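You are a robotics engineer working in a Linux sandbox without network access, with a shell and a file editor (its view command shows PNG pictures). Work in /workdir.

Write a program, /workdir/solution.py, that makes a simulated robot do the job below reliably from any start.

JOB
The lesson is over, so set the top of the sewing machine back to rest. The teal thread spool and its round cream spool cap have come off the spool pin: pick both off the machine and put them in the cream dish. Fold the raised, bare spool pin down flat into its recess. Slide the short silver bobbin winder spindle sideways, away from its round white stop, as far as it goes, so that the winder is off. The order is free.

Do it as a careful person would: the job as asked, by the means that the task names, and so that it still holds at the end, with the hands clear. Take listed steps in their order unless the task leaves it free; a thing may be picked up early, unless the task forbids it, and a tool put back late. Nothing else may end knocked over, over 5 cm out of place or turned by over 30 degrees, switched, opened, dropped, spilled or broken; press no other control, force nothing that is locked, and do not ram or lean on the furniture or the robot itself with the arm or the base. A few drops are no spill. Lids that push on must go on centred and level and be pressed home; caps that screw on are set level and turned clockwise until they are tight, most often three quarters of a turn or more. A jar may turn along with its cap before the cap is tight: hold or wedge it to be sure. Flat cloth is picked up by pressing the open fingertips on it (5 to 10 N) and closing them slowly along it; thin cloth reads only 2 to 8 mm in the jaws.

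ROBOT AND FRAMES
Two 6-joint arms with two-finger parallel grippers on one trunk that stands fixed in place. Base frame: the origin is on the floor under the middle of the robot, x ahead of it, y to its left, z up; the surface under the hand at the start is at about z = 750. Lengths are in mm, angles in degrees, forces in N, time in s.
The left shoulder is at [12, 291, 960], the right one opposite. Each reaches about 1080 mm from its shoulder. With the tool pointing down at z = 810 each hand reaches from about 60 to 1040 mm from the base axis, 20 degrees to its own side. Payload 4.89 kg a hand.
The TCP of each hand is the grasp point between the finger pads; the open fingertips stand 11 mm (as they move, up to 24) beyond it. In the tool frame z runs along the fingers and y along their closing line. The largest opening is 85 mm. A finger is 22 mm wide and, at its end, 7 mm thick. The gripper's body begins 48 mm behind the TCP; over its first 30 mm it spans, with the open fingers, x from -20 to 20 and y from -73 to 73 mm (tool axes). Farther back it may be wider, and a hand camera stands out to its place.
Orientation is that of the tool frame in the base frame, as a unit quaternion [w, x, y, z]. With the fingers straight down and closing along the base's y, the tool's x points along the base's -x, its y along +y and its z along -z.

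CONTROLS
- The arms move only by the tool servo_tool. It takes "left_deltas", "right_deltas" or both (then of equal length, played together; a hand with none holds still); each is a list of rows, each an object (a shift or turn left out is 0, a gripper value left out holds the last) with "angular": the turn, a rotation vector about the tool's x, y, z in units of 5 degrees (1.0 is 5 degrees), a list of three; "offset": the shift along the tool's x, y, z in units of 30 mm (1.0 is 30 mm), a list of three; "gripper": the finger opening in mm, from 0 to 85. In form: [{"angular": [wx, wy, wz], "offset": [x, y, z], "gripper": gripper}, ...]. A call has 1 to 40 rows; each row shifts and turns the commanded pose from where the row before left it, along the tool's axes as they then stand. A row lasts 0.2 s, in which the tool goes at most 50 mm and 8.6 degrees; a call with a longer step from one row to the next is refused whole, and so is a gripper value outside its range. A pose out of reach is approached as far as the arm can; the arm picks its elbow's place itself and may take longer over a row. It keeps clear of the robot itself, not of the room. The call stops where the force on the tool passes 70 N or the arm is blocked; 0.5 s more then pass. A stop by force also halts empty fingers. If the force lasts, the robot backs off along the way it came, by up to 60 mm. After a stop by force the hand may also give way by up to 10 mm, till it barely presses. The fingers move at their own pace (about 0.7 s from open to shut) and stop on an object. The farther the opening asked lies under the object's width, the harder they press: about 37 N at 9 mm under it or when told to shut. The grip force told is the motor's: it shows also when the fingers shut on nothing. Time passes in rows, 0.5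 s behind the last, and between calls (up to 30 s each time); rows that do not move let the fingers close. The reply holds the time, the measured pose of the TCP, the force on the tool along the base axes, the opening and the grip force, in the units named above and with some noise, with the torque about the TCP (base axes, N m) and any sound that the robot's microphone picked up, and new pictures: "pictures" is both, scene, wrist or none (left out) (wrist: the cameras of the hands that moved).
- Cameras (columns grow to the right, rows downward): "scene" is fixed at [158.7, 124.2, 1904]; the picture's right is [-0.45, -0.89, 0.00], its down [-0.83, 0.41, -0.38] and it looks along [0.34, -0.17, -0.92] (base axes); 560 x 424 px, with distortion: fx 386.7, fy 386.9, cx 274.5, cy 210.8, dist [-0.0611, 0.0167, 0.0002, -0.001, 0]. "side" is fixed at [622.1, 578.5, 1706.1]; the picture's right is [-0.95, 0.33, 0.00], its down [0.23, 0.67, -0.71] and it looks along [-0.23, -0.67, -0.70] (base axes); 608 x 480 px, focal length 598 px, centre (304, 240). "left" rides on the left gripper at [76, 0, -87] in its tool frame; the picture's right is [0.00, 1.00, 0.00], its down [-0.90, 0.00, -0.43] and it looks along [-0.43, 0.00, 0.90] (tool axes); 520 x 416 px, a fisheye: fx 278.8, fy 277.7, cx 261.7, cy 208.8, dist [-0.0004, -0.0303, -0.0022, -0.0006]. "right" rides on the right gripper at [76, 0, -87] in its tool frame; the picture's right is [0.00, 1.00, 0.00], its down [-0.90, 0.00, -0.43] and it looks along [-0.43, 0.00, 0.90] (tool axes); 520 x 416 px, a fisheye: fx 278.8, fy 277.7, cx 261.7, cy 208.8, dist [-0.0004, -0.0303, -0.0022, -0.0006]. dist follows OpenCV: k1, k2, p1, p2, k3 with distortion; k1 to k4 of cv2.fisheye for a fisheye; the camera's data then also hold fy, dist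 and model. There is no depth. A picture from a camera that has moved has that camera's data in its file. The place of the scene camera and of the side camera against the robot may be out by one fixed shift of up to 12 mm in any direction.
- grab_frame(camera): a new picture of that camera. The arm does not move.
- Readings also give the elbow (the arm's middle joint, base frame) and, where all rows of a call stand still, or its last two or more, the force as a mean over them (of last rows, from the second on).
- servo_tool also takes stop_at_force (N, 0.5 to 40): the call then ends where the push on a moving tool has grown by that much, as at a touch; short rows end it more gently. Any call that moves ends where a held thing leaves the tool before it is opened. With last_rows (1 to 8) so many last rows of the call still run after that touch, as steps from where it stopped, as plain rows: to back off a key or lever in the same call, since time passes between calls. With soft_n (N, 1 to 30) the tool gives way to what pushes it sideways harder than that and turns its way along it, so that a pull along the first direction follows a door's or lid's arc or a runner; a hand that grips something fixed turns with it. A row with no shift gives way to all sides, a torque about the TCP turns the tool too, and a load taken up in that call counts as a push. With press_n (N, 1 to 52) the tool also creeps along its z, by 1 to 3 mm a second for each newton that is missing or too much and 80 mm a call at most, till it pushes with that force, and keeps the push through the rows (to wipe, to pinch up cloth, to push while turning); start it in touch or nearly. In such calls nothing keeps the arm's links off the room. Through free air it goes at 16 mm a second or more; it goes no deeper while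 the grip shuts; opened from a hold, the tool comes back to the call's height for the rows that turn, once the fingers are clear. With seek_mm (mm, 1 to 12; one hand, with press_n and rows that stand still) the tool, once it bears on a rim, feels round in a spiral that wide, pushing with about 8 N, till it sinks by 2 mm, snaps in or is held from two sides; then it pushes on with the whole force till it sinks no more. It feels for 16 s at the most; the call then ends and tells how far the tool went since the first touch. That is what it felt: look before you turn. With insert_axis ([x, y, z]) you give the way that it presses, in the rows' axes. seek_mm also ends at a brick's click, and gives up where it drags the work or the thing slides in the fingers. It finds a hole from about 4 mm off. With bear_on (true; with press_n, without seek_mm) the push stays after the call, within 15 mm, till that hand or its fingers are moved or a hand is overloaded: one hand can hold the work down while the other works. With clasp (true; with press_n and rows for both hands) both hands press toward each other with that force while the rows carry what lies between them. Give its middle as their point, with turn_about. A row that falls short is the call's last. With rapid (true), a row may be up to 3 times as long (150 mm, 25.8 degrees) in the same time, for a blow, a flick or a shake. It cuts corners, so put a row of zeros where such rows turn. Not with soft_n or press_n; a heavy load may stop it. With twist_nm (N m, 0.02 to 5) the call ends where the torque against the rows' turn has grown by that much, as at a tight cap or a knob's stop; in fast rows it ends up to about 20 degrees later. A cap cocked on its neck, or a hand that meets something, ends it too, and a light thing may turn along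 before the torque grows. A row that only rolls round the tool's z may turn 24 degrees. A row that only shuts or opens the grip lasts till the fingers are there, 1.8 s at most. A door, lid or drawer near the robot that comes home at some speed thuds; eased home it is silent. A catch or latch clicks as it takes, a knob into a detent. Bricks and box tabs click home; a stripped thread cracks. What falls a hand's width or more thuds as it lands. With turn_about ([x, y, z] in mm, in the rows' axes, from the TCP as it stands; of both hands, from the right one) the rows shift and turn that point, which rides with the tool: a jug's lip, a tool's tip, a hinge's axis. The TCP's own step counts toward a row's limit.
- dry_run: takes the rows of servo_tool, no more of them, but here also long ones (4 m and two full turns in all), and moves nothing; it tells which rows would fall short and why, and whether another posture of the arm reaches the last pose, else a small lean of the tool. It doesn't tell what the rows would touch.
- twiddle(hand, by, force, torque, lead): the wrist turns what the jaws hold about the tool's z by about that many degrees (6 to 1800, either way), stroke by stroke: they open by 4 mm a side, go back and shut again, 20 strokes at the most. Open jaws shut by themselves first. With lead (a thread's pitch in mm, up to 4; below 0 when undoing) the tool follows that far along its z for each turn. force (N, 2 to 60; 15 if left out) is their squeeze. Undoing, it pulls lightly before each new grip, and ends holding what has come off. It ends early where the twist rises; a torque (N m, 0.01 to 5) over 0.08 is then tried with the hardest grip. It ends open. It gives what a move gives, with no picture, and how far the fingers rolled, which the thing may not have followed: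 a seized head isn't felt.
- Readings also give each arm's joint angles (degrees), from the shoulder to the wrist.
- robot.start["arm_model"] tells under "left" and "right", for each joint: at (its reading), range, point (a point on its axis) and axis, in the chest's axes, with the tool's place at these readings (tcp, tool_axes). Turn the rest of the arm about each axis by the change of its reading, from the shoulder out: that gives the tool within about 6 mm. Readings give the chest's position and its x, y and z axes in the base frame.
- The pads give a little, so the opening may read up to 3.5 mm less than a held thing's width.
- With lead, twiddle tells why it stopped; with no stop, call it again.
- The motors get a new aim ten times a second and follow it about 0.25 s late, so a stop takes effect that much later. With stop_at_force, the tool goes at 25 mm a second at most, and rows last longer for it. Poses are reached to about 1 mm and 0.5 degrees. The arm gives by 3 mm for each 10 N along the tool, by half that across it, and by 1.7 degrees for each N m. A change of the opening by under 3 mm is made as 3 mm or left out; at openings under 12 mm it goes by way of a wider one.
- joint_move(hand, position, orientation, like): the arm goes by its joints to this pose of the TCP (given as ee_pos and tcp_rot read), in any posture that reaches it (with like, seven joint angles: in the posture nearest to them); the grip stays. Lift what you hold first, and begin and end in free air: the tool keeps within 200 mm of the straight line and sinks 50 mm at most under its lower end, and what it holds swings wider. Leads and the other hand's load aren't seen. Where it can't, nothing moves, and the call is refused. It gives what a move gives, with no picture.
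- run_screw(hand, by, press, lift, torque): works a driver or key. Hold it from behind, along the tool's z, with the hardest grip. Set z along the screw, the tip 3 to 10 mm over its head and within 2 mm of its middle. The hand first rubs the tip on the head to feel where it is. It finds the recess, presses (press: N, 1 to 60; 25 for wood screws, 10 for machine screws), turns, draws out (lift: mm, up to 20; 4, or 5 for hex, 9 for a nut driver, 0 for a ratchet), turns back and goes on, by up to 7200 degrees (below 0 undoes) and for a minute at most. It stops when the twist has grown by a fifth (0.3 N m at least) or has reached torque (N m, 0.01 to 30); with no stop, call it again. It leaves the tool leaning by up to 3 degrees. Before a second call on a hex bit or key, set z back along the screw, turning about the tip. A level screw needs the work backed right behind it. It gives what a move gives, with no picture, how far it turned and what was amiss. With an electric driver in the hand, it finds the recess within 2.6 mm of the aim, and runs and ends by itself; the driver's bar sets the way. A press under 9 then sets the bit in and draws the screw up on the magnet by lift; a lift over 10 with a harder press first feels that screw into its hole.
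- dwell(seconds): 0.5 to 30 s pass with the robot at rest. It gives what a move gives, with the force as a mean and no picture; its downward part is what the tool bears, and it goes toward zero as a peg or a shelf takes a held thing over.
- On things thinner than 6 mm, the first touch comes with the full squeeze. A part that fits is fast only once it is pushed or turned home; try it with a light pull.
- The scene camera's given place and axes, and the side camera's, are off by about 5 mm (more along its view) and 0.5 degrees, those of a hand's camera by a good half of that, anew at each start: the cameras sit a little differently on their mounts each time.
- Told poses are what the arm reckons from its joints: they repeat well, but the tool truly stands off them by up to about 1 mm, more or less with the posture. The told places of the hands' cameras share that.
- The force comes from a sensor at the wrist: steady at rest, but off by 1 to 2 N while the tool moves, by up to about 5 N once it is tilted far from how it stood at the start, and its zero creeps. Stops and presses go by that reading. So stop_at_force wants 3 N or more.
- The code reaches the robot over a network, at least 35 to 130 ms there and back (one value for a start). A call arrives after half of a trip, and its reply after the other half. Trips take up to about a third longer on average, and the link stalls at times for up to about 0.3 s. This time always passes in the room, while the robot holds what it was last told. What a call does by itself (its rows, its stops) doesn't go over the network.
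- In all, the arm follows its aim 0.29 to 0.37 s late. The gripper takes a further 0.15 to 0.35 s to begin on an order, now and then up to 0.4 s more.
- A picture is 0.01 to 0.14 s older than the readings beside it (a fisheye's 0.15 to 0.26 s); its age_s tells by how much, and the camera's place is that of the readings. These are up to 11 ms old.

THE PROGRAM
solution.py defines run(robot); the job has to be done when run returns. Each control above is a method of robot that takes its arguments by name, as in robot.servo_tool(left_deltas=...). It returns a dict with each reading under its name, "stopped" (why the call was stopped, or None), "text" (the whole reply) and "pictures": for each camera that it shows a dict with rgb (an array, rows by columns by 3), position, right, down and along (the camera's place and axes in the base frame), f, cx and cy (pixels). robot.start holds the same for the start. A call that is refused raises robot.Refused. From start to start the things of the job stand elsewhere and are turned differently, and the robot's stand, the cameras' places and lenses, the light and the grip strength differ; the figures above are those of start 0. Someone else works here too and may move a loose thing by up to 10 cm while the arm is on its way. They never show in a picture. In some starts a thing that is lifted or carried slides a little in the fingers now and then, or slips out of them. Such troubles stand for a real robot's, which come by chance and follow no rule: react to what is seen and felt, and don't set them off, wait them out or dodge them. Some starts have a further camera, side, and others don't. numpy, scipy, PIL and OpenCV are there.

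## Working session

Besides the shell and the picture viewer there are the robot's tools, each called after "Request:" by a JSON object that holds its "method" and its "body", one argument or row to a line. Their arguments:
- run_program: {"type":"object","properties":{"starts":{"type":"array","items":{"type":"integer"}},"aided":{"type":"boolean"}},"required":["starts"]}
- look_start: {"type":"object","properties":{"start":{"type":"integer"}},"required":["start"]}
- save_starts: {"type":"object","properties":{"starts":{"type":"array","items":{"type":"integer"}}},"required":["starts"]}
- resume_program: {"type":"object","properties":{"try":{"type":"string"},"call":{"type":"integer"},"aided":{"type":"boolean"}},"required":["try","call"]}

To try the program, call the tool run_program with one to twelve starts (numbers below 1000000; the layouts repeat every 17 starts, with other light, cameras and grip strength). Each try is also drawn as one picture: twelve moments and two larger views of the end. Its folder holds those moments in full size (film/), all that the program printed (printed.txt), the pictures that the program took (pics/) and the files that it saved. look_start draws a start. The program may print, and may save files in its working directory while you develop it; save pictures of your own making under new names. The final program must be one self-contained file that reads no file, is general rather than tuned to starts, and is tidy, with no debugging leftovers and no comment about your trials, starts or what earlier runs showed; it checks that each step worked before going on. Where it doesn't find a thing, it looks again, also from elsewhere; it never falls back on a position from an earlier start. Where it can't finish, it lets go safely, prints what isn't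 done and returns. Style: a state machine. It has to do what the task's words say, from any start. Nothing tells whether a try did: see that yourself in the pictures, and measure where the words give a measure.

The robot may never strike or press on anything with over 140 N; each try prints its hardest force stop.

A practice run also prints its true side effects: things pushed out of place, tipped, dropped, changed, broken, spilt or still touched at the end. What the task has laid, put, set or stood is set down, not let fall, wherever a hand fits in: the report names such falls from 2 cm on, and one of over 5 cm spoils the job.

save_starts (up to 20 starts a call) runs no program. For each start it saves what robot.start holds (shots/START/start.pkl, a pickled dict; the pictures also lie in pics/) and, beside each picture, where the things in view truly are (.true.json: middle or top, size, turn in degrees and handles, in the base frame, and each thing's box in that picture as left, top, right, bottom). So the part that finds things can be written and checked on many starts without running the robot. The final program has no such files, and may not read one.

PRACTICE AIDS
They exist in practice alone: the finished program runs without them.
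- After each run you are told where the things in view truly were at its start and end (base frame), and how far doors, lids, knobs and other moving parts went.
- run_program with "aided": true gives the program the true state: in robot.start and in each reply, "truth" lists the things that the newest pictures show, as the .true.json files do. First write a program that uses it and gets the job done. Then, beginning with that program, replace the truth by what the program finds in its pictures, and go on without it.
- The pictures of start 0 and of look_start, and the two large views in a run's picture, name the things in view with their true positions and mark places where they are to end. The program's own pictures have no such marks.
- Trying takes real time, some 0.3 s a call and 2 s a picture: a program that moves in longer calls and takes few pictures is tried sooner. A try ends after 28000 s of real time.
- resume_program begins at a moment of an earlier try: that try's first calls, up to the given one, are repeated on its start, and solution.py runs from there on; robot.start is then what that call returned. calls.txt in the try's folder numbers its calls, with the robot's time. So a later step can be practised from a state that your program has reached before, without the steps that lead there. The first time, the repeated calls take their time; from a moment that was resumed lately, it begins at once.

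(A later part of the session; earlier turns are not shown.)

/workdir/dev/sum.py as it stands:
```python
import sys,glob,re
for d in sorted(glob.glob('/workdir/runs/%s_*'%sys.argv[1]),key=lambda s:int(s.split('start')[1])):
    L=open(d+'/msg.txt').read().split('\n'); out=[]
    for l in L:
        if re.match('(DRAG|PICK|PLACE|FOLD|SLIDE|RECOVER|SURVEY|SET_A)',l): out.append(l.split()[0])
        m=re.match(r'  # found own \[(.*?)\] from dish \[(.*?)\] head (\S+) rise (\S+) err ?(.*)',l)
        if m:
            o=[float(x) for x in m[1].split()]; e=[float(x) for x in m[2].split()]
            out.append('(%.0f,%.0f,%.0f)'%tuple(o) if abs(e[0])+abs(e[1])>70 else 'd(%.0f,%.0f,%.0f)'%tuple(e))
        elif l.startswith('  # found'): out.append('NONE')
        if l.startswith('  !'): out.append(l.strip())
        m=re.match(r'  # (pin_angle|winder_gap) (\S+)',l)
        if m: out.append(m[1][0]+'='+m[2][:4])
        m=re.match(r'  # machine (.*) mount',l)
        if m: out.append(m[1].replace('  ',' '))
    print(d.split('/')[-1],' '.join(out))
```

Request:
{"method": "run_program", "body": {
  "starts": [0,1,2,3,4,5,6,7],
  "aided": true
}}

```text
start 0: the program ran to its end; ended at 291 s after 199 calls; force stops 0; side effects: none; picture: runs/019_start0/film.png
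truly, at the start (base frame, mm): spool cap middle [628.0, 79.0, 1025.0], turned 90.0 degrees; button dish middle [394.0, 108.0, 767.0], turned 24.0 degrees; thread spool middle [626.0, 21.0, 1030.0], turned 180.0 degrees; spool pin middle [628.0, -5.0, 1080.0], turned to 80.0 degrees (shut 0.0, open 80.0); bobbin winder middle [594.0, -69.0, 1045.0], slid to 7.0 (shut 0.0, open 7.0); thread tension dial middle [558.0, 155.0, 1020.0], turned to 41.1 degrees (shut 0.0, open 110.0); winder spindle middle [594.0, -69.0, 1054.0], turned to 0.0 degrees (shut 0.0, open 360.0); stitch width dial middle [559.0, -42.0, 1020.0], turned to -0.0 degrees (shut 0.0, open 88.0); needle position dial middle [558.0, 68.0, 1020.0], turned to 24.0 degrees (shut 0.0, open 48.0); stitch length dial middle [531.0, -40.0, 984.0], turned to 100.0 degrees (shut 0.0, open 200.0); carrying handle middle [641.0, 58.0, 1040.0], turned to -0.0 degrees (shut 0.0, open 90.0); handwheel middle [604.0, -153.0, 987.0], turned to -0.0 degrees (shut 0.0, open 360.0); stitch selector dial middle [531.0, -71.0, 904.0], turned to 60.0 degrees (shut 0.0, open 180.0); reverse lever middle [532.0, -23.0, 910.0], slid to -0.0 (shut 0.0, open 20.0)
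truly, at the end (base frame, mm): spool cap middle [414.0, 108.0, 764.0], turned 96.0 degrees; button dish middle [394.0, 108.0, 767.0], turned 24.0 degrees; thread spool middle [378.0, 108.0, 770.0], turned 180.0 degrees; spool pin middle [628.0, 27.0, 1042.0], turned to -0.0 degrees (shut 0.0, open 80.0); bobbin winder middle [594.0, -62.0, 1045.0], slid to 0.0 (shut 0.0, open 7.0); needle position dial middle [558.0, 68.0, 1020.0], turned to 24.0 degrees (shut 0.0, open 48.0); winder spindle middle [594.0, -62.0, 1054.0], turned to 1.3 degrees (shut 0.0, open 360.0); stitch width dial middle [559.0, -42.0, 1020.0], turned to -0.0 degrees (shut 0.0, open 88.0); thread tension dial middle [558.0, 155.0, 1020.0], turned to 41.1 degrees (shut 0.0, open 110.0); carrying handle middle [641.0, 58.0, 1040.0], turned to -0.0 degrees (shut 0.0, open 90.0); stitch length dial middle [531.0, -40.0, 984.0], turned to 100.0 degrees (shut 0.0, open 200.0); thread take-up lever middle [541.0, 201.0, 1022.0], slid to 0.2 (shut 0.0, open 34.0); reverse lever middle [532.0, -23.0, 910.0], slid to -0.0 (shut 0.0, open 20.0); handwheel middle [605.0, -153.0, 987.0], turned to -0.0 degrees (shut 0.0, open 360.0); stitch selector dial middle [531.0, -71.0, 904.0], turned to 60.0 degrees (shut 0.0, open 180.0); sewing machine middle [600.0, 50.0, 902.0], turned -90.0 degrees
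truly, parts that move: spool pin turns from 0 (shut) to 80 (open) degrees: 80 at the start, -0 to 80 on the way, -0 at the end; bobbin winder slides from 0 (shut) to 7 (open) mm: 7 at the start, -0 to 7 on the way, 0 at the end; thread tension dial turns from 0 (shut) to 110 (open) degrees: 41.1 at the start, 41.1 to 41.1 on the way, 41.1 at the end; winder spindle turns from 0 (shut) to 360 (open) degrees: 0 at the start, 0 to 1.3 on the way, 1.3 at the end; stitch width dial turns from 0 (shut) to 88 (open) degrees: -0 at the start, -0 to -0 on the way, -0 at the end; needle position dial turns from 0 (shut) to 48 (open) degrees: 24 at the start, 24 to 24 on the way, 24 at the end; stitch length dial turns from 0 (shut) to 200 (open) degrees: 100 at the start, 100 to 100 on the way, 100 at the end; carrying handle turns from 0 (shut) to 90 (open) degrees: -0 at the start, -0 to -0 on the way, -0 at the end
inject spool 1 1.0
PICK: injected slip
All done.

start 1: the program ran to its end; ended at 311 s after 215 calls; force stops 0; side effects: none; picture: runs/019_start1/film.png
truly, at the start (base frame, mm): spool cap middle [728.0, 79.0, 1025.0], turned 90.0 degrees; button dish middle [520.0, -48.0, 767.0], turned 147.0 degrees; thread spool middle [726.0, 21.0, 1030.0], turned 180.0 degrees; spool pin middle [728.0, -5.0, 1080.0], turned to 80.0 degrees (shut 0.0, open 80.0); thread tension dial middle [658.0, 155.0, 1020.0], turned to 41.1 degrees (shut 0.0, open 110.0); needle position dial middle [658.0, 68.0, 1020.0], turned to 24.0 degrees (shut 0.0, open 48.0); stitch width dial middle [659.0, -42.0, 1020.0], turned to -0.0 degrees (shut 0.0, open 88.0); winder spindle middle [694.0, -69.0, 1054.0], turned to 0.0 degrees (shut 0.0, open 360.0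)
truly, at the end (base frame, mm): spool cap middle [541.0, -48.0, 764.0], turned 102.0 degrees; button dish middle [520.0, -48.0, 767.0], turned 147.0 degrees; thread spool middle [506.0, -49.0, 770.0], turned 0.0 degrees; spool pin middle [728.0, 27.0, 1042.0], turned to -0.0 degrees (shut 0.0, open 80.0); bobbin winder middle [694.0, -62.0, 1045.0], slid to 0.0 (shut 0.0, open 7.0); needle position dial middle [659.0, 68.0, 1020.0], turned to 24.0 degrees (shut 0.0, open 48.0); winder spindle middle [694.0, -62.0, 1054.0], turned to 1.3 degrees (shut 0.0, open 360.0); stitch width dial middle [659.0, -43.0, 1020.0], turned to -0.0 degrees (shut 0.0, open 88.0); thread tension dial middle [658.0, 155.0, 1020.0], turned to 41.1 degrees (shut 0.0, open 110.0); carrying handle middle [741.0, 58.0, 1040.0], turned to -0.0 degrees (shut 0.0, open 90.0); stitch length dial middle [631.0, -40.0, 984.0], turned to 100.0 degrees (shut 0.0, open 200.0); thread take-up lever middle [641.0, 201.0, 1022.0], slid to 0.2 (shut 0.0, open 34.0); reverse lever middle [632.0, -23.0, 910.0], slid to -0.0 (shut 0.0, open 20.0); handwheel middle [705.0, -153.0, 987.0], turned to 0.0 degrees (shut 0.0, open 360.0); stitch selector dial middle [631.0, -71.0, 904.0], turned to 60.0 degrees (shut 0.0, open 180.0); sewing machine middle [700.0, 50.0, 902.0], turned -90.0 degrees
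truly, parts that move: spool pin turns from 0 (shut) to 80 (open) degrees: 80 at the start, -0 to 80 on the way, -0 at the end; thread tension dial turns from 0 (shut) to 110 (open) degrees: 41.1 at the start, 41.1 to 41.1 on the way, 41.1 at the end; needle position dial turns from 0 (shut) to 48 (open) degrees: 24 at the start, 24 to 24 on the way, 24 at the end; stitch width dial turns from 0 (shut) to 88 (open) degrees: -0 at the start, -0 to -0 on the way, -0 at the end; winder spindle turns from 0 (shut) to 360 (open) degrees: 0 at the start, 0 to 1.3 on the way, 1.3 at the end; carrying handle turns from 0 (shut) to 90 (open) degrees: -0 at the start, -0 to -0 on the way, -0 at the end; stitch length dial turns from 0 (shut) to 200 (open) degrees: 100 at the start, 100 to 100 on the way, 100 at the end; reverse lever slides from 0 (shut) to 20 (open) mm: -0 at the start, -0 to -0 on the way, -0 at the end
inject spool 2 0.35
PICK: injected slip
All done.

start 2: the program ran to its end; ended at 288 s after 198 calls; force stops 0; side effects: none; picture: runs/019_start2/film.png
truly, at the start (base frame, mm): spool cap middle [628.0, 29.0, 1025.0], turned 90.0 degrees; button dish middle [403.0, -52.0, 767.0], turned 50.0 degrees; thread spool middle [626.0, -29.0, 1030.0], turned 180.0 degrees; spool pin middle [628.0, -55.0, 1080.0], turned to 80.0 degrees (shut 0.0, open 80.0); bobbin winder middle [594.0, -119.0, 1045.0], slid to 7.0 (shut 0.0, open 7.0); thread tension dial middle [558.0, 105.0, 1020.0], turned to 41.1 degrees (shut 0.0, open 110.0); winder spindle middle [594.0, -119.0, 1054.0], turned to 0.0 degrees (shut 0.0, open 360.0); needle position dial middle [558.0, 18.0, 1020.0], turned to 24.0 degrees (shut 0.0, open 48.0); stitch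 width dial middle [559.0, -93.0, 1020.0], turned to -0.0 degrees (shut 0.0, open 88.0); stitch length dial middle [531.0, -90.0, 984.0], turned to 100.0 degrees (shut 0.0, open 200.0); carrying handle middle [641.0, 7.0, 1040.0], turned to -0.0 degrees (shut 0.0, open 90.0); handwheel middle [604.0, -203.0, 987.0], turned to -0.0 degrees (shut 0.0, open 360.0); stitch selector dial middle [531.0, -121.0, 904.0], turned to 60.0 degrees (shut 0.0, open 180.0); reverse lever middle [532.0, -73.0, 910.0], slid to -0.0 (shut 0.0, open 20.0)
truly, at the end (base frame, mm): spool cap middle [424.0, -51.0, 764.0], turned 91.0 degrees; button dish middle [403.0, -52.0, 767.0], turned 51.0 degrees; thread spool middle [387.0, -51.0, 770.0], turned 0.0 degrees; spool pin middle [629.0, -23.0, 1042.0], turned to -0.0 degrees (shut 0.0, open 80.0); bobbin winder middle [594.0, -113.0, 1045.0], slid to 0.0 (shut 0.0, open 7.0); needle position dial middle [559.0, 18.0, 1020.0], turned to 24.0 degrees (shut 0.0, open 48.0); winder spindle middle [594.0, -113.0, 1054.0], turned to 4.5 degrees (shut 0.0, open 360.0); stitch width dial middle [559.0, -93.0, 1020.0], turned to -0.0 degrees (shut 0.0, open 88.0); thread tension dial middle [559.0, 105.0, 1020.0], turned to 41.1 degrees (shut 0.0, open 110.0); carrying handle middle [642.0, 7.0, 1040.0], turned to -0.0 degrees (shut 0.0, open 90.0); stitch length dial middle [532.0, -91.0, 984.0], turned to 100.0 degrees (shut 0.0, open 200.0); thread take-up lever middle [541.0, 151.0, 1022.0], slid to 0.2 (shut 0.0, open 34.0); reverse lever middle [533.0, -73.0, 910.0], slid to -0.0 (shut 0.0, open 20.0); handwheel middle [605.0, -203.0, 987.0], turned to -0.0 degrees (shut 0.0, open 360.0); stitch selector dial middle [532.0, -121.0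, 904.0], turned to 60.0 degrees (shut 0.0, open 180.0); sewing machine middle [601.0, 0.0, 902.0], turned -90.0 degrees
truly, parts that move: spool pin turns from 0 (shut) to 80 (open) degrees: 80 at the start, -0 to 80 on the way, -0 at the end; bobbin winder slides from 0 (shut) to 7 (open) mm: 7 at the start, -0 to 7 on the way, 0 at the end; thread tension dial turns from 0 (shut) to 110 (open) degrees: 41.1 at the start, 41.1 to 41.1 on the way, 41.1 at the end; winder spindle turns from 0 (shut) to 360 (open) degrees: 0 at the start, 0 to 4.6 on the way, 4.5 at the end; needle position dial turns from 0 (shut) to 48 (open) degrees: 24 at the start, 24 to 24 on the way, 24 at the end; stitch width dial turns from 0 (shut) to 88 (open) degrees: -0 at the start, -0 to -0 on the way, -0 at the end; stitch length dial turns from 0 (shut) to 200 (open) degrees: 100 at the start, 100 to 100 on the way, 100 at the end; carrying handle turns from 0 (shut) to 90 (open) degrees: -0 at the start, -0 to -0 on the way, -0 at the end
inject spool 2 1.0
PICK: injected slip
All done.

start 3: the program ran to its end; ended at 263 s after 178 calls; force stops 0; side effects: spool teal was dropped, not set down; thread spool was let fall 20 cm into its place; picture: runs/019_start3/film.png
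truly, at the start (base frame, mm): spool cap middle [678.0, 79.0, 1025.0], turned 90.0 degrees; button dish middle [477.0, 179.0, 767.0], turned 77.0 degrees; thread spool middle [676.0, 21.0, 1030.0], turned 180.0 degrees; spool pin middle [678.0, -5.0, 1080.0], turned to 80.0 degrees (shut 0.0, open 80.0); bobbin winder middle [644.0, -69.0, 1045.0], slid to 7.0 (shut 0.0, open 7.0); thread tension dial middle [608.0, 155.0, 1020.0], turned to 41.1 degrees (shut 0.0, open 110.0); needle position dial middle [608.0, 68.0, 1020.0], turned to 24.0 degrees (shut 0.0, open 48.0); winder spindle middle [644.0, -69.0, 1054.0], turned to 0.0 degrees (shut 0.0, open 360.0); stitch width dial middle [609.0, -43.0, 1020.0], turned to -0.0 degrees (shut 0.0, open 88.0); stitch length dial middle [581.0, -40.0, 984.0], turned to 100.0 degrees (shut 0.0, open 200.0); carrying handle middle [691.0, 57.0, 1040.0], turned to -0.0 degrees (shut 0.0, open 90.0)
truly, at the end (base frame, mm): spool cap middle [498.0, 180.0, 764.0], turned 97.0 degrees; button dish middle [477.0, 179.0, 767.0], turned 78.0 degrees; thread spool middle [462.0, 179.0, 770.0], turned -177.0 degrees; spool pin middle [678.0, 27.0, 1042.0], turned to -0.0 degrees (shut 0.0, open 80.0); bobbin winder middle [644.0, -63.0, 1045.0], slid to 0.0 (shut 0.0, open 7.0); needle position dial middle [608.0, 68.0, 1020.0], turned to 24.0 degrees (shut 0.0, open 48.0); winder spindle middle [644.0, -63.0, 1054.0], turned to 0.7 degrees (shut 0.0, open 360.0); stitch width dial middle [609.0, -43.0, 1020.0], turned to -0.0 degrees (shut 0.0, open 88.0); thread tension dial middle [608.0, 155.0, 1020.0], turned to 41.1 degrees (shut 0.0, open 110.0); carrying handle middle [691.0, 57.0, 1040.0], turned to -0.0 degrees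 (shut 0.0, open 90.0); stitch length dial middle [581.0, -40.0, 984.0], turned to 100.0 degrees (shut 0.0, open 200.0); thread take-up lever middle [591.0, 201.0, 1022.0], slid to 0.2 (shut 0.0, open 34.0); reverse lever middle [582.0, -23.0, 910.0], slid to -0.0 (shut 0.0, open 20.0); handwheel middle [655.0, -153.0, 987.0], turned to -0.0 degrees (shut 0.0, open 360.0); stitch selector dial middle [581.0, -71.0, 904.0], turned to 60.0 degrees (shut 0.0, open 180.0); sewing machine middle [650.0, 50.0, 902.0], turned -90.0 degrees
truly, parts that move: spool pin turns from 0 (shut) to 80 (open) degrees: 80 at the start, -0 to 80 on the way, -0 at the end; bobbin winder slides from 0 (shut) to 7 (open) mm: 7 at the start, -0 to 7 on the way, 0 at the end; thread tension dial turns from 0 (shut) to 110 (open) degrees: 41.1 at the start, 41.1 to 41.1 on the way, 41.1 at the end; needle position dial turns from 0 (shut) to 48 (open) degrees: 24 at the start, 24 to 24 on the way, 24 at the end; winder spindle turns from 0 (shut) to 360 (open) degrees: 0 at the start, 0 to 0.7 on the way, 0.7 at the end; stitch width dial turns from 0 (shut) to 88 (open) degrees: -0 at the start, -0 to -0 on the way, -0 at the end; stitch length dial turns from 0 (shut) to 200 (open) degrees: 100 at the start, 100 to 100 on the way, 100 at the end; carrying handle turns from 0 (shut) to 90 (open) degrees: -0 at the start, -0 to -0 on the way, -0 at the end
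inject spool 3 0.8
CARRY: injected slip
All done.

start 4: the program ran to its end; ended at 290 s after 201 calls; force stops 0; side effects: none; picture: runs/019_start4/film.png
truly, at the start (base frame, mm): spool cap middle [678.0, 79.0, 1025.0], turned 90.0 degrees; button dish middle [475.0, 216.0, 767.0], turned -11.0 degrees; thread spool middle [676.0, 21.0, 1031.0], turned 180.0 degrees; spool pin middle [678.0, -5.0, 1080.0], turned to 80.0 degrees (shut 0.0, open 80.0); winder spindle middle [644.0, -69.0, 1054.0], turned to 0.0 degrees (shut 0.0, open 360.0); stitch width dial middle [609.0, -43.0, 1020.0], turned to -0.0 degrees (shut 0.0, open 88.0); stitch length dial middle [581.0, -40.0, 984.0], turned to 100.0 degrees (shut 0.0, open 200.0); thread tension dial middle [608.0, 155.0, 1020.0], turned to 41.1 degrees (shut 0.0, open 110.0); needle position dial middle [608.0, 68.0, 1020.0], turned to 24.0 degrees (shut 0.0, open 48.0); handwheel middle [654.0, -153.0, 987.0], turned to -0.0 degrees (shut 0.0, open 360.0)
truly, at the end (base frame, mm): spool cap middle [495.0, 213.0, 764.0], turned 76.0 degrees; button dish middle [476.0, 215.0, 767.0], turned -12.0 degrees; thread spool middle [459.0, 214.0, 770.0], turned -3.0 degrees; spool pin middle [678.0, 27.0, 1042.0], turned to -0.0 degrees (shut 0.0, open 80.0); bobbin winder middle [644.0, -63.0, 1045.0], slid to 0.0 (shut 0.0, open 7.0); needle position dial middle [608.0, 68.0, 1020.0], turned to 24.0 degrees (shut 0.0, open 48.0); winder spindle middle [644.0, -63.0, 1054.0], turned to -0.4 degrees (shut 0.0, open 360.0); stitch width dial middle [609.0, -43.0, 1020.0], turned to -0.0 degrees (shut 0.0, open 88.0); thread tension dial middle [608.0, 155.0, 1020.0], turned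 to 41.1 degrees (shut 0.0, open 110.0); carrying handle middle [691.0, 57.0, 1040.0], turned to -0.0 degrees (shut 0.0, open 90.0); stitch length dial middle [581.0, -40.0, 984.0], turned to 100.0 degrees (shut 0.0, open 200.0); thread take-up lever middle [591.0, 201.0, 1022.0], slid to 0.2 (shut 0.0, open 34.0); reverse lever middle [582.0, -23.0, 910.0], slid to -0.0 (shut 0.0, open 20.0); handwheel middle [655.0, -153.0, 987.0], turned to -0.0 degrees (shut 0.0, open 360.0); stitch selector dial middle [581.0, -71.0, 904.0], turned to 60.0 degrees (shut 0.0, open 180.0); sewing machine middle [650.0, 50.0, 902.0], turned -90.0 degrees
truly, parts that move: spool pin turns from 0 (shut) to 80 (open) degrees: 80 at the start, -0 to 80 on the way, -0 at the end; winder spindle turns from 0 (shut) to 360 (open) degrees: 0 at the start, -0.4 to 0 on the way, -0.4 at the end; stitch width dial turns from 0 (shut) to 88 (open) degrees: -0 at the start, -0 to -0 on the way, -0 at the end; stitch length dial turns from 0 (shut) to 200 (open) degrees: 100 at the start, 100 to 100 on the way, 100 at the end; thread tension dial turns from 0 (shut) to 110 (open) degrees: 41.1 at the start, 41.1 to 41.1 on the way, 41.1 at the end; needle position dial turns from 0 (shut) to 48 (open) degrees: 24 at the start, 24 to 24 on the way, 24 at the end; handwheel turns from 0 (shut) to 360 (open) degrees: -0 at the start, -0 to -0 on the way, -0 at the end; carrying handle turns from 0 (shut) to 90 (open) degrees: -0 at the start, -0 to -0 on the way, -0 at the end
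inject cap 1 1.0
PICK: injected slip
All done.

start 5: the program ran to its end; ended at 391 s after 311 calls; force stops 0; side effects: spool cap was dropped, not set down; spool cap was let fall 7 cm into its place; picture: runs/019_start5/film.png
truly, at the start (base frame, mm): spool cap middle [628.0, 29.0, 1025.0], turned 90.0 degrees; button dish middle [444.0, 140.0, 767.0], turned -95.0 degrees; thread spool middle [626.0, -29.0, 1031.0], turned 180.0 degrees; spool pin middle [628.0, -55.0, 1080.0], turned to 80.0 degrees (shut 0.0, open 80.0); bobbin winder middle [594.0, -119.0, 1045.0], slid to 7.0 (shut 0.0, open 7.0); thread tension dial middle [558.0, 105.0, 1020.0], turned to 41.1 degrees (shut 0.0, open 110.0); needle position dial middle [558.0, 18.0, 1020.0], turned to 24.0 degrees (shut 0.0, open 48.0); winder spindle middle [594.0, -119.0, 1054.0], turned to 0.0 degrees (shut 0.0, open 360.0); stitch width dial middle [559.0, -93.0, 1020.0], turned to -0.0 degrees (shut 0.0, open 88.0); stitch length dial middle [531.0, -90.0, 984.0], turned to 100.0 degrees (shut 0.0, open 200.0); carrying handle middle [641.0, 7.0, 1040.0], turned to -0.0 degrees (shut 0.0, open 90.0); handwheel middle [604.0, -203.0, 987.0], turned to -0.0 degrees (shut 0.0, open 360.0); stitch selector dial middle [531.0, -121.0, 904.0], turned to 60.0 degrees (shut 0.0, open 180.0); reverse lever middle [532.0, -73.0, 910.0], slid to -0.0 (shut 0.0, open 20.0)
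truly, at the end (base frame, mm): spool cap middle [640.0, 23.0, 1025.0], turned 116.0 degrees; button dish middle [444.0, 140.0, 767.0], turned -95.0 degrees; thread spool middle [428.0, 139.0, 770.0], turned 0.0 degrees; spool pin middle [628.0, -23.0, 1042.0], turned to -0.0 degrees (shut 0.0, open 80.0); bobbin winder middle [594.0, -112.0, 1045.0], slid to 0.0 (shut 0.0, open 7.0); needle position dial middle [558.0, 18.0, 1020.0], turned to 24.0 degrees (shut 0.0, open 48.0); winder spindle middle [594.0, -112.0, 1054.0], turned to 0.6 degrees (shut 0.0, open 360.0); stitch width dial middle [559.0, -93.0, 1020.0], turned to -0.0 degrees (shut 0.0, open 88.0); thread tension dial middle [558.0, 105.0, 1020.0], turned to 41.1 degrees (shut 0.0, open 110.0); carrying handle middle [641.0, 7.0, 1040.0], turned to -0.0 degrees (shut 0.0, open 90.0); stitch length dial middle [531.0, -90.0, 984.0], turned to 100.0 degrees (shut 0.0, open 200.0); thread take-up lever middle [541.0, 151.0, 1022.0], slid to 0.2 (shut 0.0, open 34.0); reverse lever middle [532.0, -73.0, 910.0], slid to -0.0 (shut 0.0, open 20.0); handwheel middle [605.0, -203.0, 987.0], turned to 0.0 degrees (shut 0.0, open 360.0); stitch selector dial middle [531.0, -121.0, 904.0], turned to 60.0 degrees (shut 0.0, open 180.0); sewing machine middle [600.0, 0.0, 902.0], turned -90.0 degrees
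truly, parts that move: spool pin turns from 0 (shut) to 80 (open) degrees: 80 at the start, -0 to 80 on the way, -0 at the end; bobbin winder slides from 0 (shut) to 7 (open) mm: 7 at the start, -0 to 7 on the way, 0 at the end; thread tension dial turns from 0 (shut) to 110 (open) degrees: 41.1 at the start, 41.1 to 41.1 on the way, 41.1 at the end; needle position dial turns from 0 (shut) to 48 (open) degrees: 24 at the start, 24 to 24 on the way, 24 at the end; winder spindle turns from 0 (shut) to 360 (open) degrees: 0 at the start, 0 to 0.7 on the way, 0.6 at the end; stitch width dial turns from 0 (shut) to 88 (open) degrees: -0 at the start, -0 to -0 on the way, -0 at the end; stitch length dial turns from 0 (shut) to 200 (open) degrees: 100 at the start, 100 to 100 on the way, 100 at the end; carrying handle turns from 0 (shut) to 90 (open) degrees: -0 at the start, -0 to 0.3 on the way, -0 at the end
inject cap 2 0.4
PICK: injected slip
Not done: put the spool cap in the dish.

start 6: the program ran to its end; ended at 290 s after 202 calls; force stops 0; side effects: none; picture: runs/019_start6/film.png
truly, at the start (base frame, mm): spool cap middle [678.0, 29.0, 1025.0], turned 90.0 degrees; button dish middle [459.0, 43.0, 767.0], turned 65.0 degrees; thread spool middle [676.0, -29.0, 1030.0], turned 180.0 degrees; spool pin middle [678.0, -55.0, 1080.0], turned to 80.0 degrees (shut 0.0, open 80.0); bobbin winder middle [644.0, -119.0, 1045.0], slid to 7.0 (shut 0.0, open 7.0); thread tension dial middle [608.0, 105.0, 1020.0], turned to 41.1 degrees (shut 0.0, open 110.0); needle position dial middle [608.0, 18.0, 1020.0], turned to 24.0 degrees (shut 0.0, open 48.0); winder spindle middle [644.0, -119.0, 1054.0], turned to 0.0 degrees (shut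 0.0, open 360.0); stitch width dial middle [609.0, -93.0, 1020.0], turned to -0.0 degrees (shut 0.0, open 88.0); stitch length dial middle [581.0, -90.0, 984.0], turned to 100.0 degrees (shut 0.0, open 200.0); carrying handle middle [691.0, 7.0, 1040.0], turned to -0.0 degrees (shut 0.0, open 90.0); handwheel middle [654.0, -203.0, 987.0], turned to -0.0 degrees (shut 0.0, open 360.0)
truly, at the end (base frame, mm): spool cap middle [483.0, 43.0, 764.0], turned 85.0 degrees; button dish middle [459.0, 43.0, 767.0], turned 65.0 degrees; thread spool middle [447.0, 44.0, 770.0], turned 0.0 degrees; spool pin middle [679.0, -23.0, 1042.0], turned to -0.0 degrees (shut 0.0, open 80.0); bobbin winder middle [644.0, -113.0, 1045.0], slid to 0.0 (shut 0.0, open 7.0); needle position dial middle [609.0, 18.0, 1020.0], turned to 24.0 degrees (shut 0.0, open 48.0); winder spindle middle [644.0, -113.0, 1054.0], turned to 2.1 degrees (shut 0.0, open 360.0); stitch width dial middle [609.0, -93.0, 1020.0], turned to -0.0 degrees (shut 0.0, open 88.0); thread tension dial middle [608.0, 105.0, 1020.0], turned to 41.1 degrees (shut 0.0, open 110.0); carrying handle middle [691.0, 7.0, 1040.0], turned to -0.0 degrees (shut 0.0, open 90.0); stitch length dial middle [581.0, -90.0, 984.0], turned to 100.0 degrees (shut 0.0, open 200.0); thread take-up lever middle [591.0, 151.0, 1022.0], slid to 0.2 (shut 0.0, open 34.0); reverse lever middle [582.0, -73.0, 910.0], slid to -0.0 (shut 0.0, open 20.0); handwheel middle [655.0, -203.0, 987.0], turned to -0.0 degrees (shut 0.0, open 360.0); stitch selector dial middle [581.0, -121.0, 904.0], turned to 60.0 degrees (shut 0.0, open 180.0); sewing machine middle [650.0, 0.0, 902.0], turned -90.0 degrees
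truly, parts that move: spool pin turns from 0 (shut) to 80 (open) degrees: 80 at the start, -0 to 80 on the way, -0 at the end; bobbin winder slides from 0 (shut) to 7 (open) mm: 7 at the start, -0 to 7 on the way, 0 at the end; thread tension dial turns from 0 (shut) to 110 (open) degrees: 41.1 at the start, 41.1 to 41.1 on the way, 41.1 at the end; needle position dial turns from 0 (shut) to 48 (open) degrees: 24 at the start, 24 to 24 on the way, 24 at the end; winder spindle turns from 0 (shut) to 360 (open) degrees: 0 at the start, 0 to 2.4 on the way, 2.1 at the end; stitch width dial turns from 0 (shut) to 88 (open) degrees: -0 at the start, -0 to -0 on the way, -0 at the end; stitch length dial turns from 0 (shut) to 200 (open) degrees: 100 at the start, 100 to 100 on the way, 100 at the end; carrying handle turns from 0 (shut) to 90 (open) degrees: -0 at the start, -0 to -0 on the way, -0 at the end
inject cap 2 1.0
PICK: injected slip
All done.

start 7: the program ran to its end; ended at 268 s after 178 calls; force stops 0; side effects: spool cap was dropped, not set down; spool cap was let fall 21 cm into its place; picture: runs/019_start7/film.png
truly, at the start (base frame, mm): spool cap middle [678.0, 79.0, 1025.0], turned 90.0 degrees; button dish middle [470.0, 94.0, 767.0], turned 165.0 degrees; thread spool middle [676.0, 21.0, 1030.0], turned 180.0 degrees; spool pin middle [678.0, -5.0, 1080.0], turned to 80.0 degrees (shut 0.0, open 80.0); winder spindle middle [644.0, -69.0, 1054.0], turned to 0.0 degrees (shut 0.0, open 360.0); stitch width dial middle [609.0, -43.0, 1020.0], turned to -0.0 degrees (shut 0.0, open 88.0); stitch length dial middle [581.0, -40.0, 984.0], turned to 100.0 degrees (shut 0.0, open 200.0); thread tension dial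 middle [608.0, 155.0, 1020.0], turned to 41.1 degrees (shut 0.0, open 110.0); handwheel middle [654.0, -153.0, 987.0], turned to -0.0 degrees (shut 0.0, open 360.0); needle position dial middle [608.0, 68.0, 1020.0], turned to 24.0 degrees (shut 0.0, open 48.0)
truly, at the end (base frame, mm): spool cap middle [489.0, 86.0, 764.0], turned 100.0 degrees; button dish middle [470.0, 94.0, 767.0], turned 165.0 degrees; thread spool middle [455.0, 94.0, 769.0], turned -1.0 degrees; spool pin middle [679.0, 27.0, 1042.0], turned to -0.0 degrees (shut 0.0, open 80.0); bobbin winder middle [644.0, -63.0, 1045.0], slid to 0.0 (shut 0.0, open 7.0); needle position dial middle [609.0, 68.0, 1020.0], turned to 24.0 degrees (shut 0.0, open 48.0); winder spindle middle [644.0, -63.0, 1054.0], turned to 3.2 degrees (shut 0.0, open 360.0); stitch width dial middle [609.0, -43.0, 1020.0], turned to -0.0 degrees (shut 0.0, open 88.0); thread tension dial middle [609.0, 155.0, 1020.0], turned to 41.1 degrees (shut 0.0, open 110.0); carrying handle middle [692.0, 57.0, 1040.0], turned to -0.0 degrees (shut 0.0, open 90.0); stitch length dial middle [582.0, -41.0, 984.0], turned to 100.0 degrees (shut 0.0, open 200.0); thread take-up lever middle [591.0, 201.0, 1022.0], slid to 0.2 (shut 0.0, open 34.0); reverse lever middle [583.0, -24.0, 910.0], slid to -0.0 (shut 0.0, open 20.0); handwheel middle [655.0, -153.0, 987.0], turned to 0.0 degrees (shut 0.0, open 360.0); stitch selector dial middle [582.0, -72.0, 904.0], turned to 60.0 degrees (shut 0.0, open 180.0); sewing machine middle [651.0, 50.0, 902.0], turned -90.0 degrees
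truly, parts that move: spool pin turns from 0 (shut) to 80 (open) degrees: 80 at the start, -0 to 80 on the way, -0 at the end; winder spindle turns from 0 (shut) to 360 (open) degrees: 0 at the start, 0 to 3.4 on the way, 3.2 at the end; stitch width dial turns from 0 (shut) to 88 (open) degrees: -0 at the start, -0 to -0 on the way, -0 at the end; stitch length dial turns from 0 (shut) to 200 (open) degrees: 100 at the start, 100 to 100 on the way, 100 at the end; thread tension dial turns from 0 (shut) to 110 (open) degrees: 41.1 at the start, 41.1 to 41.1 on the way, 41.1 at the end; handwheel turns from 0 (shut) to 360 (open) degrees: -0 at the start, -0 to -0 on the way, 0 at the end; needle position dial turns from 0 (shut) to 48 (open) degrees: 24 at the start, 24 to 24 on the way, 24 at the end; carrying handle turns from 0 (shut) to 90 (open) degrees: -0 at the start, -0 to -0 on the way, -0 at the end
inject cap 3 0.75
CARRY: injected slip
All done.
```

```bash
cd /workdir && python dev/sum.py 019
```

```text
019_start0 SURVEY [ 628.1 -11. 1044.5] 0.26 (-2,32,-14) DRAG (-4,54,-14) PICK ! drop at [-3.2 54.  13.9] RECOVER SURVEY [ 627.8 -11.1 1044.5] 0.15 (-5,51,-14) PICK PLACE d(-12,-1,-14) (3,103,-20) DRAG (2,74,-20) PICK PLACE d(20,-0,-20) p=None FOLD p=-0.0 w=8.0 SLIDE w=2.5 d(-16,-0,-14) d(20,-0,-20) p=-0.0 w=2.5
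019_start1 SURVEY [ 727.4 -12.6 1044. ] 0.20 (-2,32,-14) DRAG (-6,53,-14) PICK ! drop at [-17.3  52.6  49.3] RECOVER SURVEY [ 727.2 -12.5 1044.1] 0.12 (-8,48,-14) DRAG (-7,57,-14) PICK PLACE d(-13,-2,-14) (3,103,-20) DRAG (-0,73,-20) PICK PLACE d(22,-0,-20) p=None FOLD p=-0.3 w=8.0 SLIDE w=2.0 d(-13,-2,-14) d(22,-0,-20) p=-0.0 w=2.0
019_start2 SURVEY [ 628.5 -61.8 1044.2] 0.12 (-2,32,-14) DRAG (-3,57,-14) PICK ! drop at [-40.3  56.8 117.9] RECOVER SURVEY [ 629.  -61.5 1044.1] 0.27 (-42,54,13) PICK PLACE d(-15,-1,-14) (3,104,-20) DRAG (1,73,-20) PICK PLACE d(21,-0,-20) p=None FOLD p=-1.2 w=8.0 SLIDE w=1.75 d(-15,-1,-14) d(21,-0,-20) p=0.21 w=1.25
019_start3 SURVEY [ 677.9 -11.6 1044.1] 0.14 (-2,32,-14) DRAG (-4,56,-14) PICK ! drop at [-169.2  162.4  -62.8] RECOVER SURVEY [ 678.3 -11.7 1044.2] 0.20 d(-7,0,-14) (3,104,-20) DRAG (1,73,-20) PICK PLACE d(21,1,-20) p=None FOLD p=-0.4 w=8.0 SLIDE w=2.0 d(-14,-0,-14) d(21,1,-20) p=-0.7 w=2.0
019_start4 SURVEY [ 677.4 -13. 1043.9] 0.13 (-1,32,-14) DRAG (-6,56,-14) PICK PLACE d(-1,-2,-14) (2,103,-20) DRAG (1,76,-20) PICK ! drop at [ 2.  75.4  4.2] RECOVER SURVEY [ 677.3 -13. 1043.9] 0.07 (2,74,-20) PICK PLACE d(21,-2,-20) p=None FOLD p=-0.7 w=8.0 SLIDE w=2.0 d(-15,-1,-14) d(20,-2,-20) p=0.02 w=2.5
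019_start5 SURVEY [ 628.3 -61.2 1044.3] 0.24 (-0,32,-14) DRAG (-4,53,-14) PICK PLACE d(-15,-1,-14) (2,101,-20) DRAG (-0,73,-20) PICK ! drop at [-15.   72.6  45.8] RECOVER SURVEY [ 628.6 -61. 1044.1] 0.24 NONE p=None FOLD p=-1.4 w=8.0 SLIDE w=2.0 d(-15,-1,-14) NONE p=-0.8 w=1.75
019_start6 SURVEY [ 678.8 -61.1 1043.8] 0.12 (-1,32,-14) DRAG (-3,57,-14) PICK PLACE d(-11,-0,-14) (-0,104,-20) DRAG (-0,75,-20) PICK ! drop at [-36.3  76.2 107.9] RECOVER SURVEY [ 679.  -61. 1043.9] 0.20 (-38,77,6) PICK PLACE d(24,-0,-20) p=None FOLD p=-1.6 w=8.0 SLIDE w=1.0 d(-11,-0,-14) d(24,-0,-20) p=-0.4 w=1.0
019_start7 SURVEY [ 678.9 -11. 1044. ] 0.24 (-2,32,-14) DRAG (-4,56,-14) PICK PLACE d(-12,-1,-14) (3,104,-20) DRAG (0,74,-20) PICK ! drop at [-166.2   98.2  -54.7] RECOVER SURVEY [ 678.7 -11.2 1044.1] 0.30 d(20,-9,-20) p=None FOLD p=-2.0 w=8.0 SLIDE w=1.75 d(-14,-1,-14) d(20,-9,-20) p=0.14 w=2.0
```

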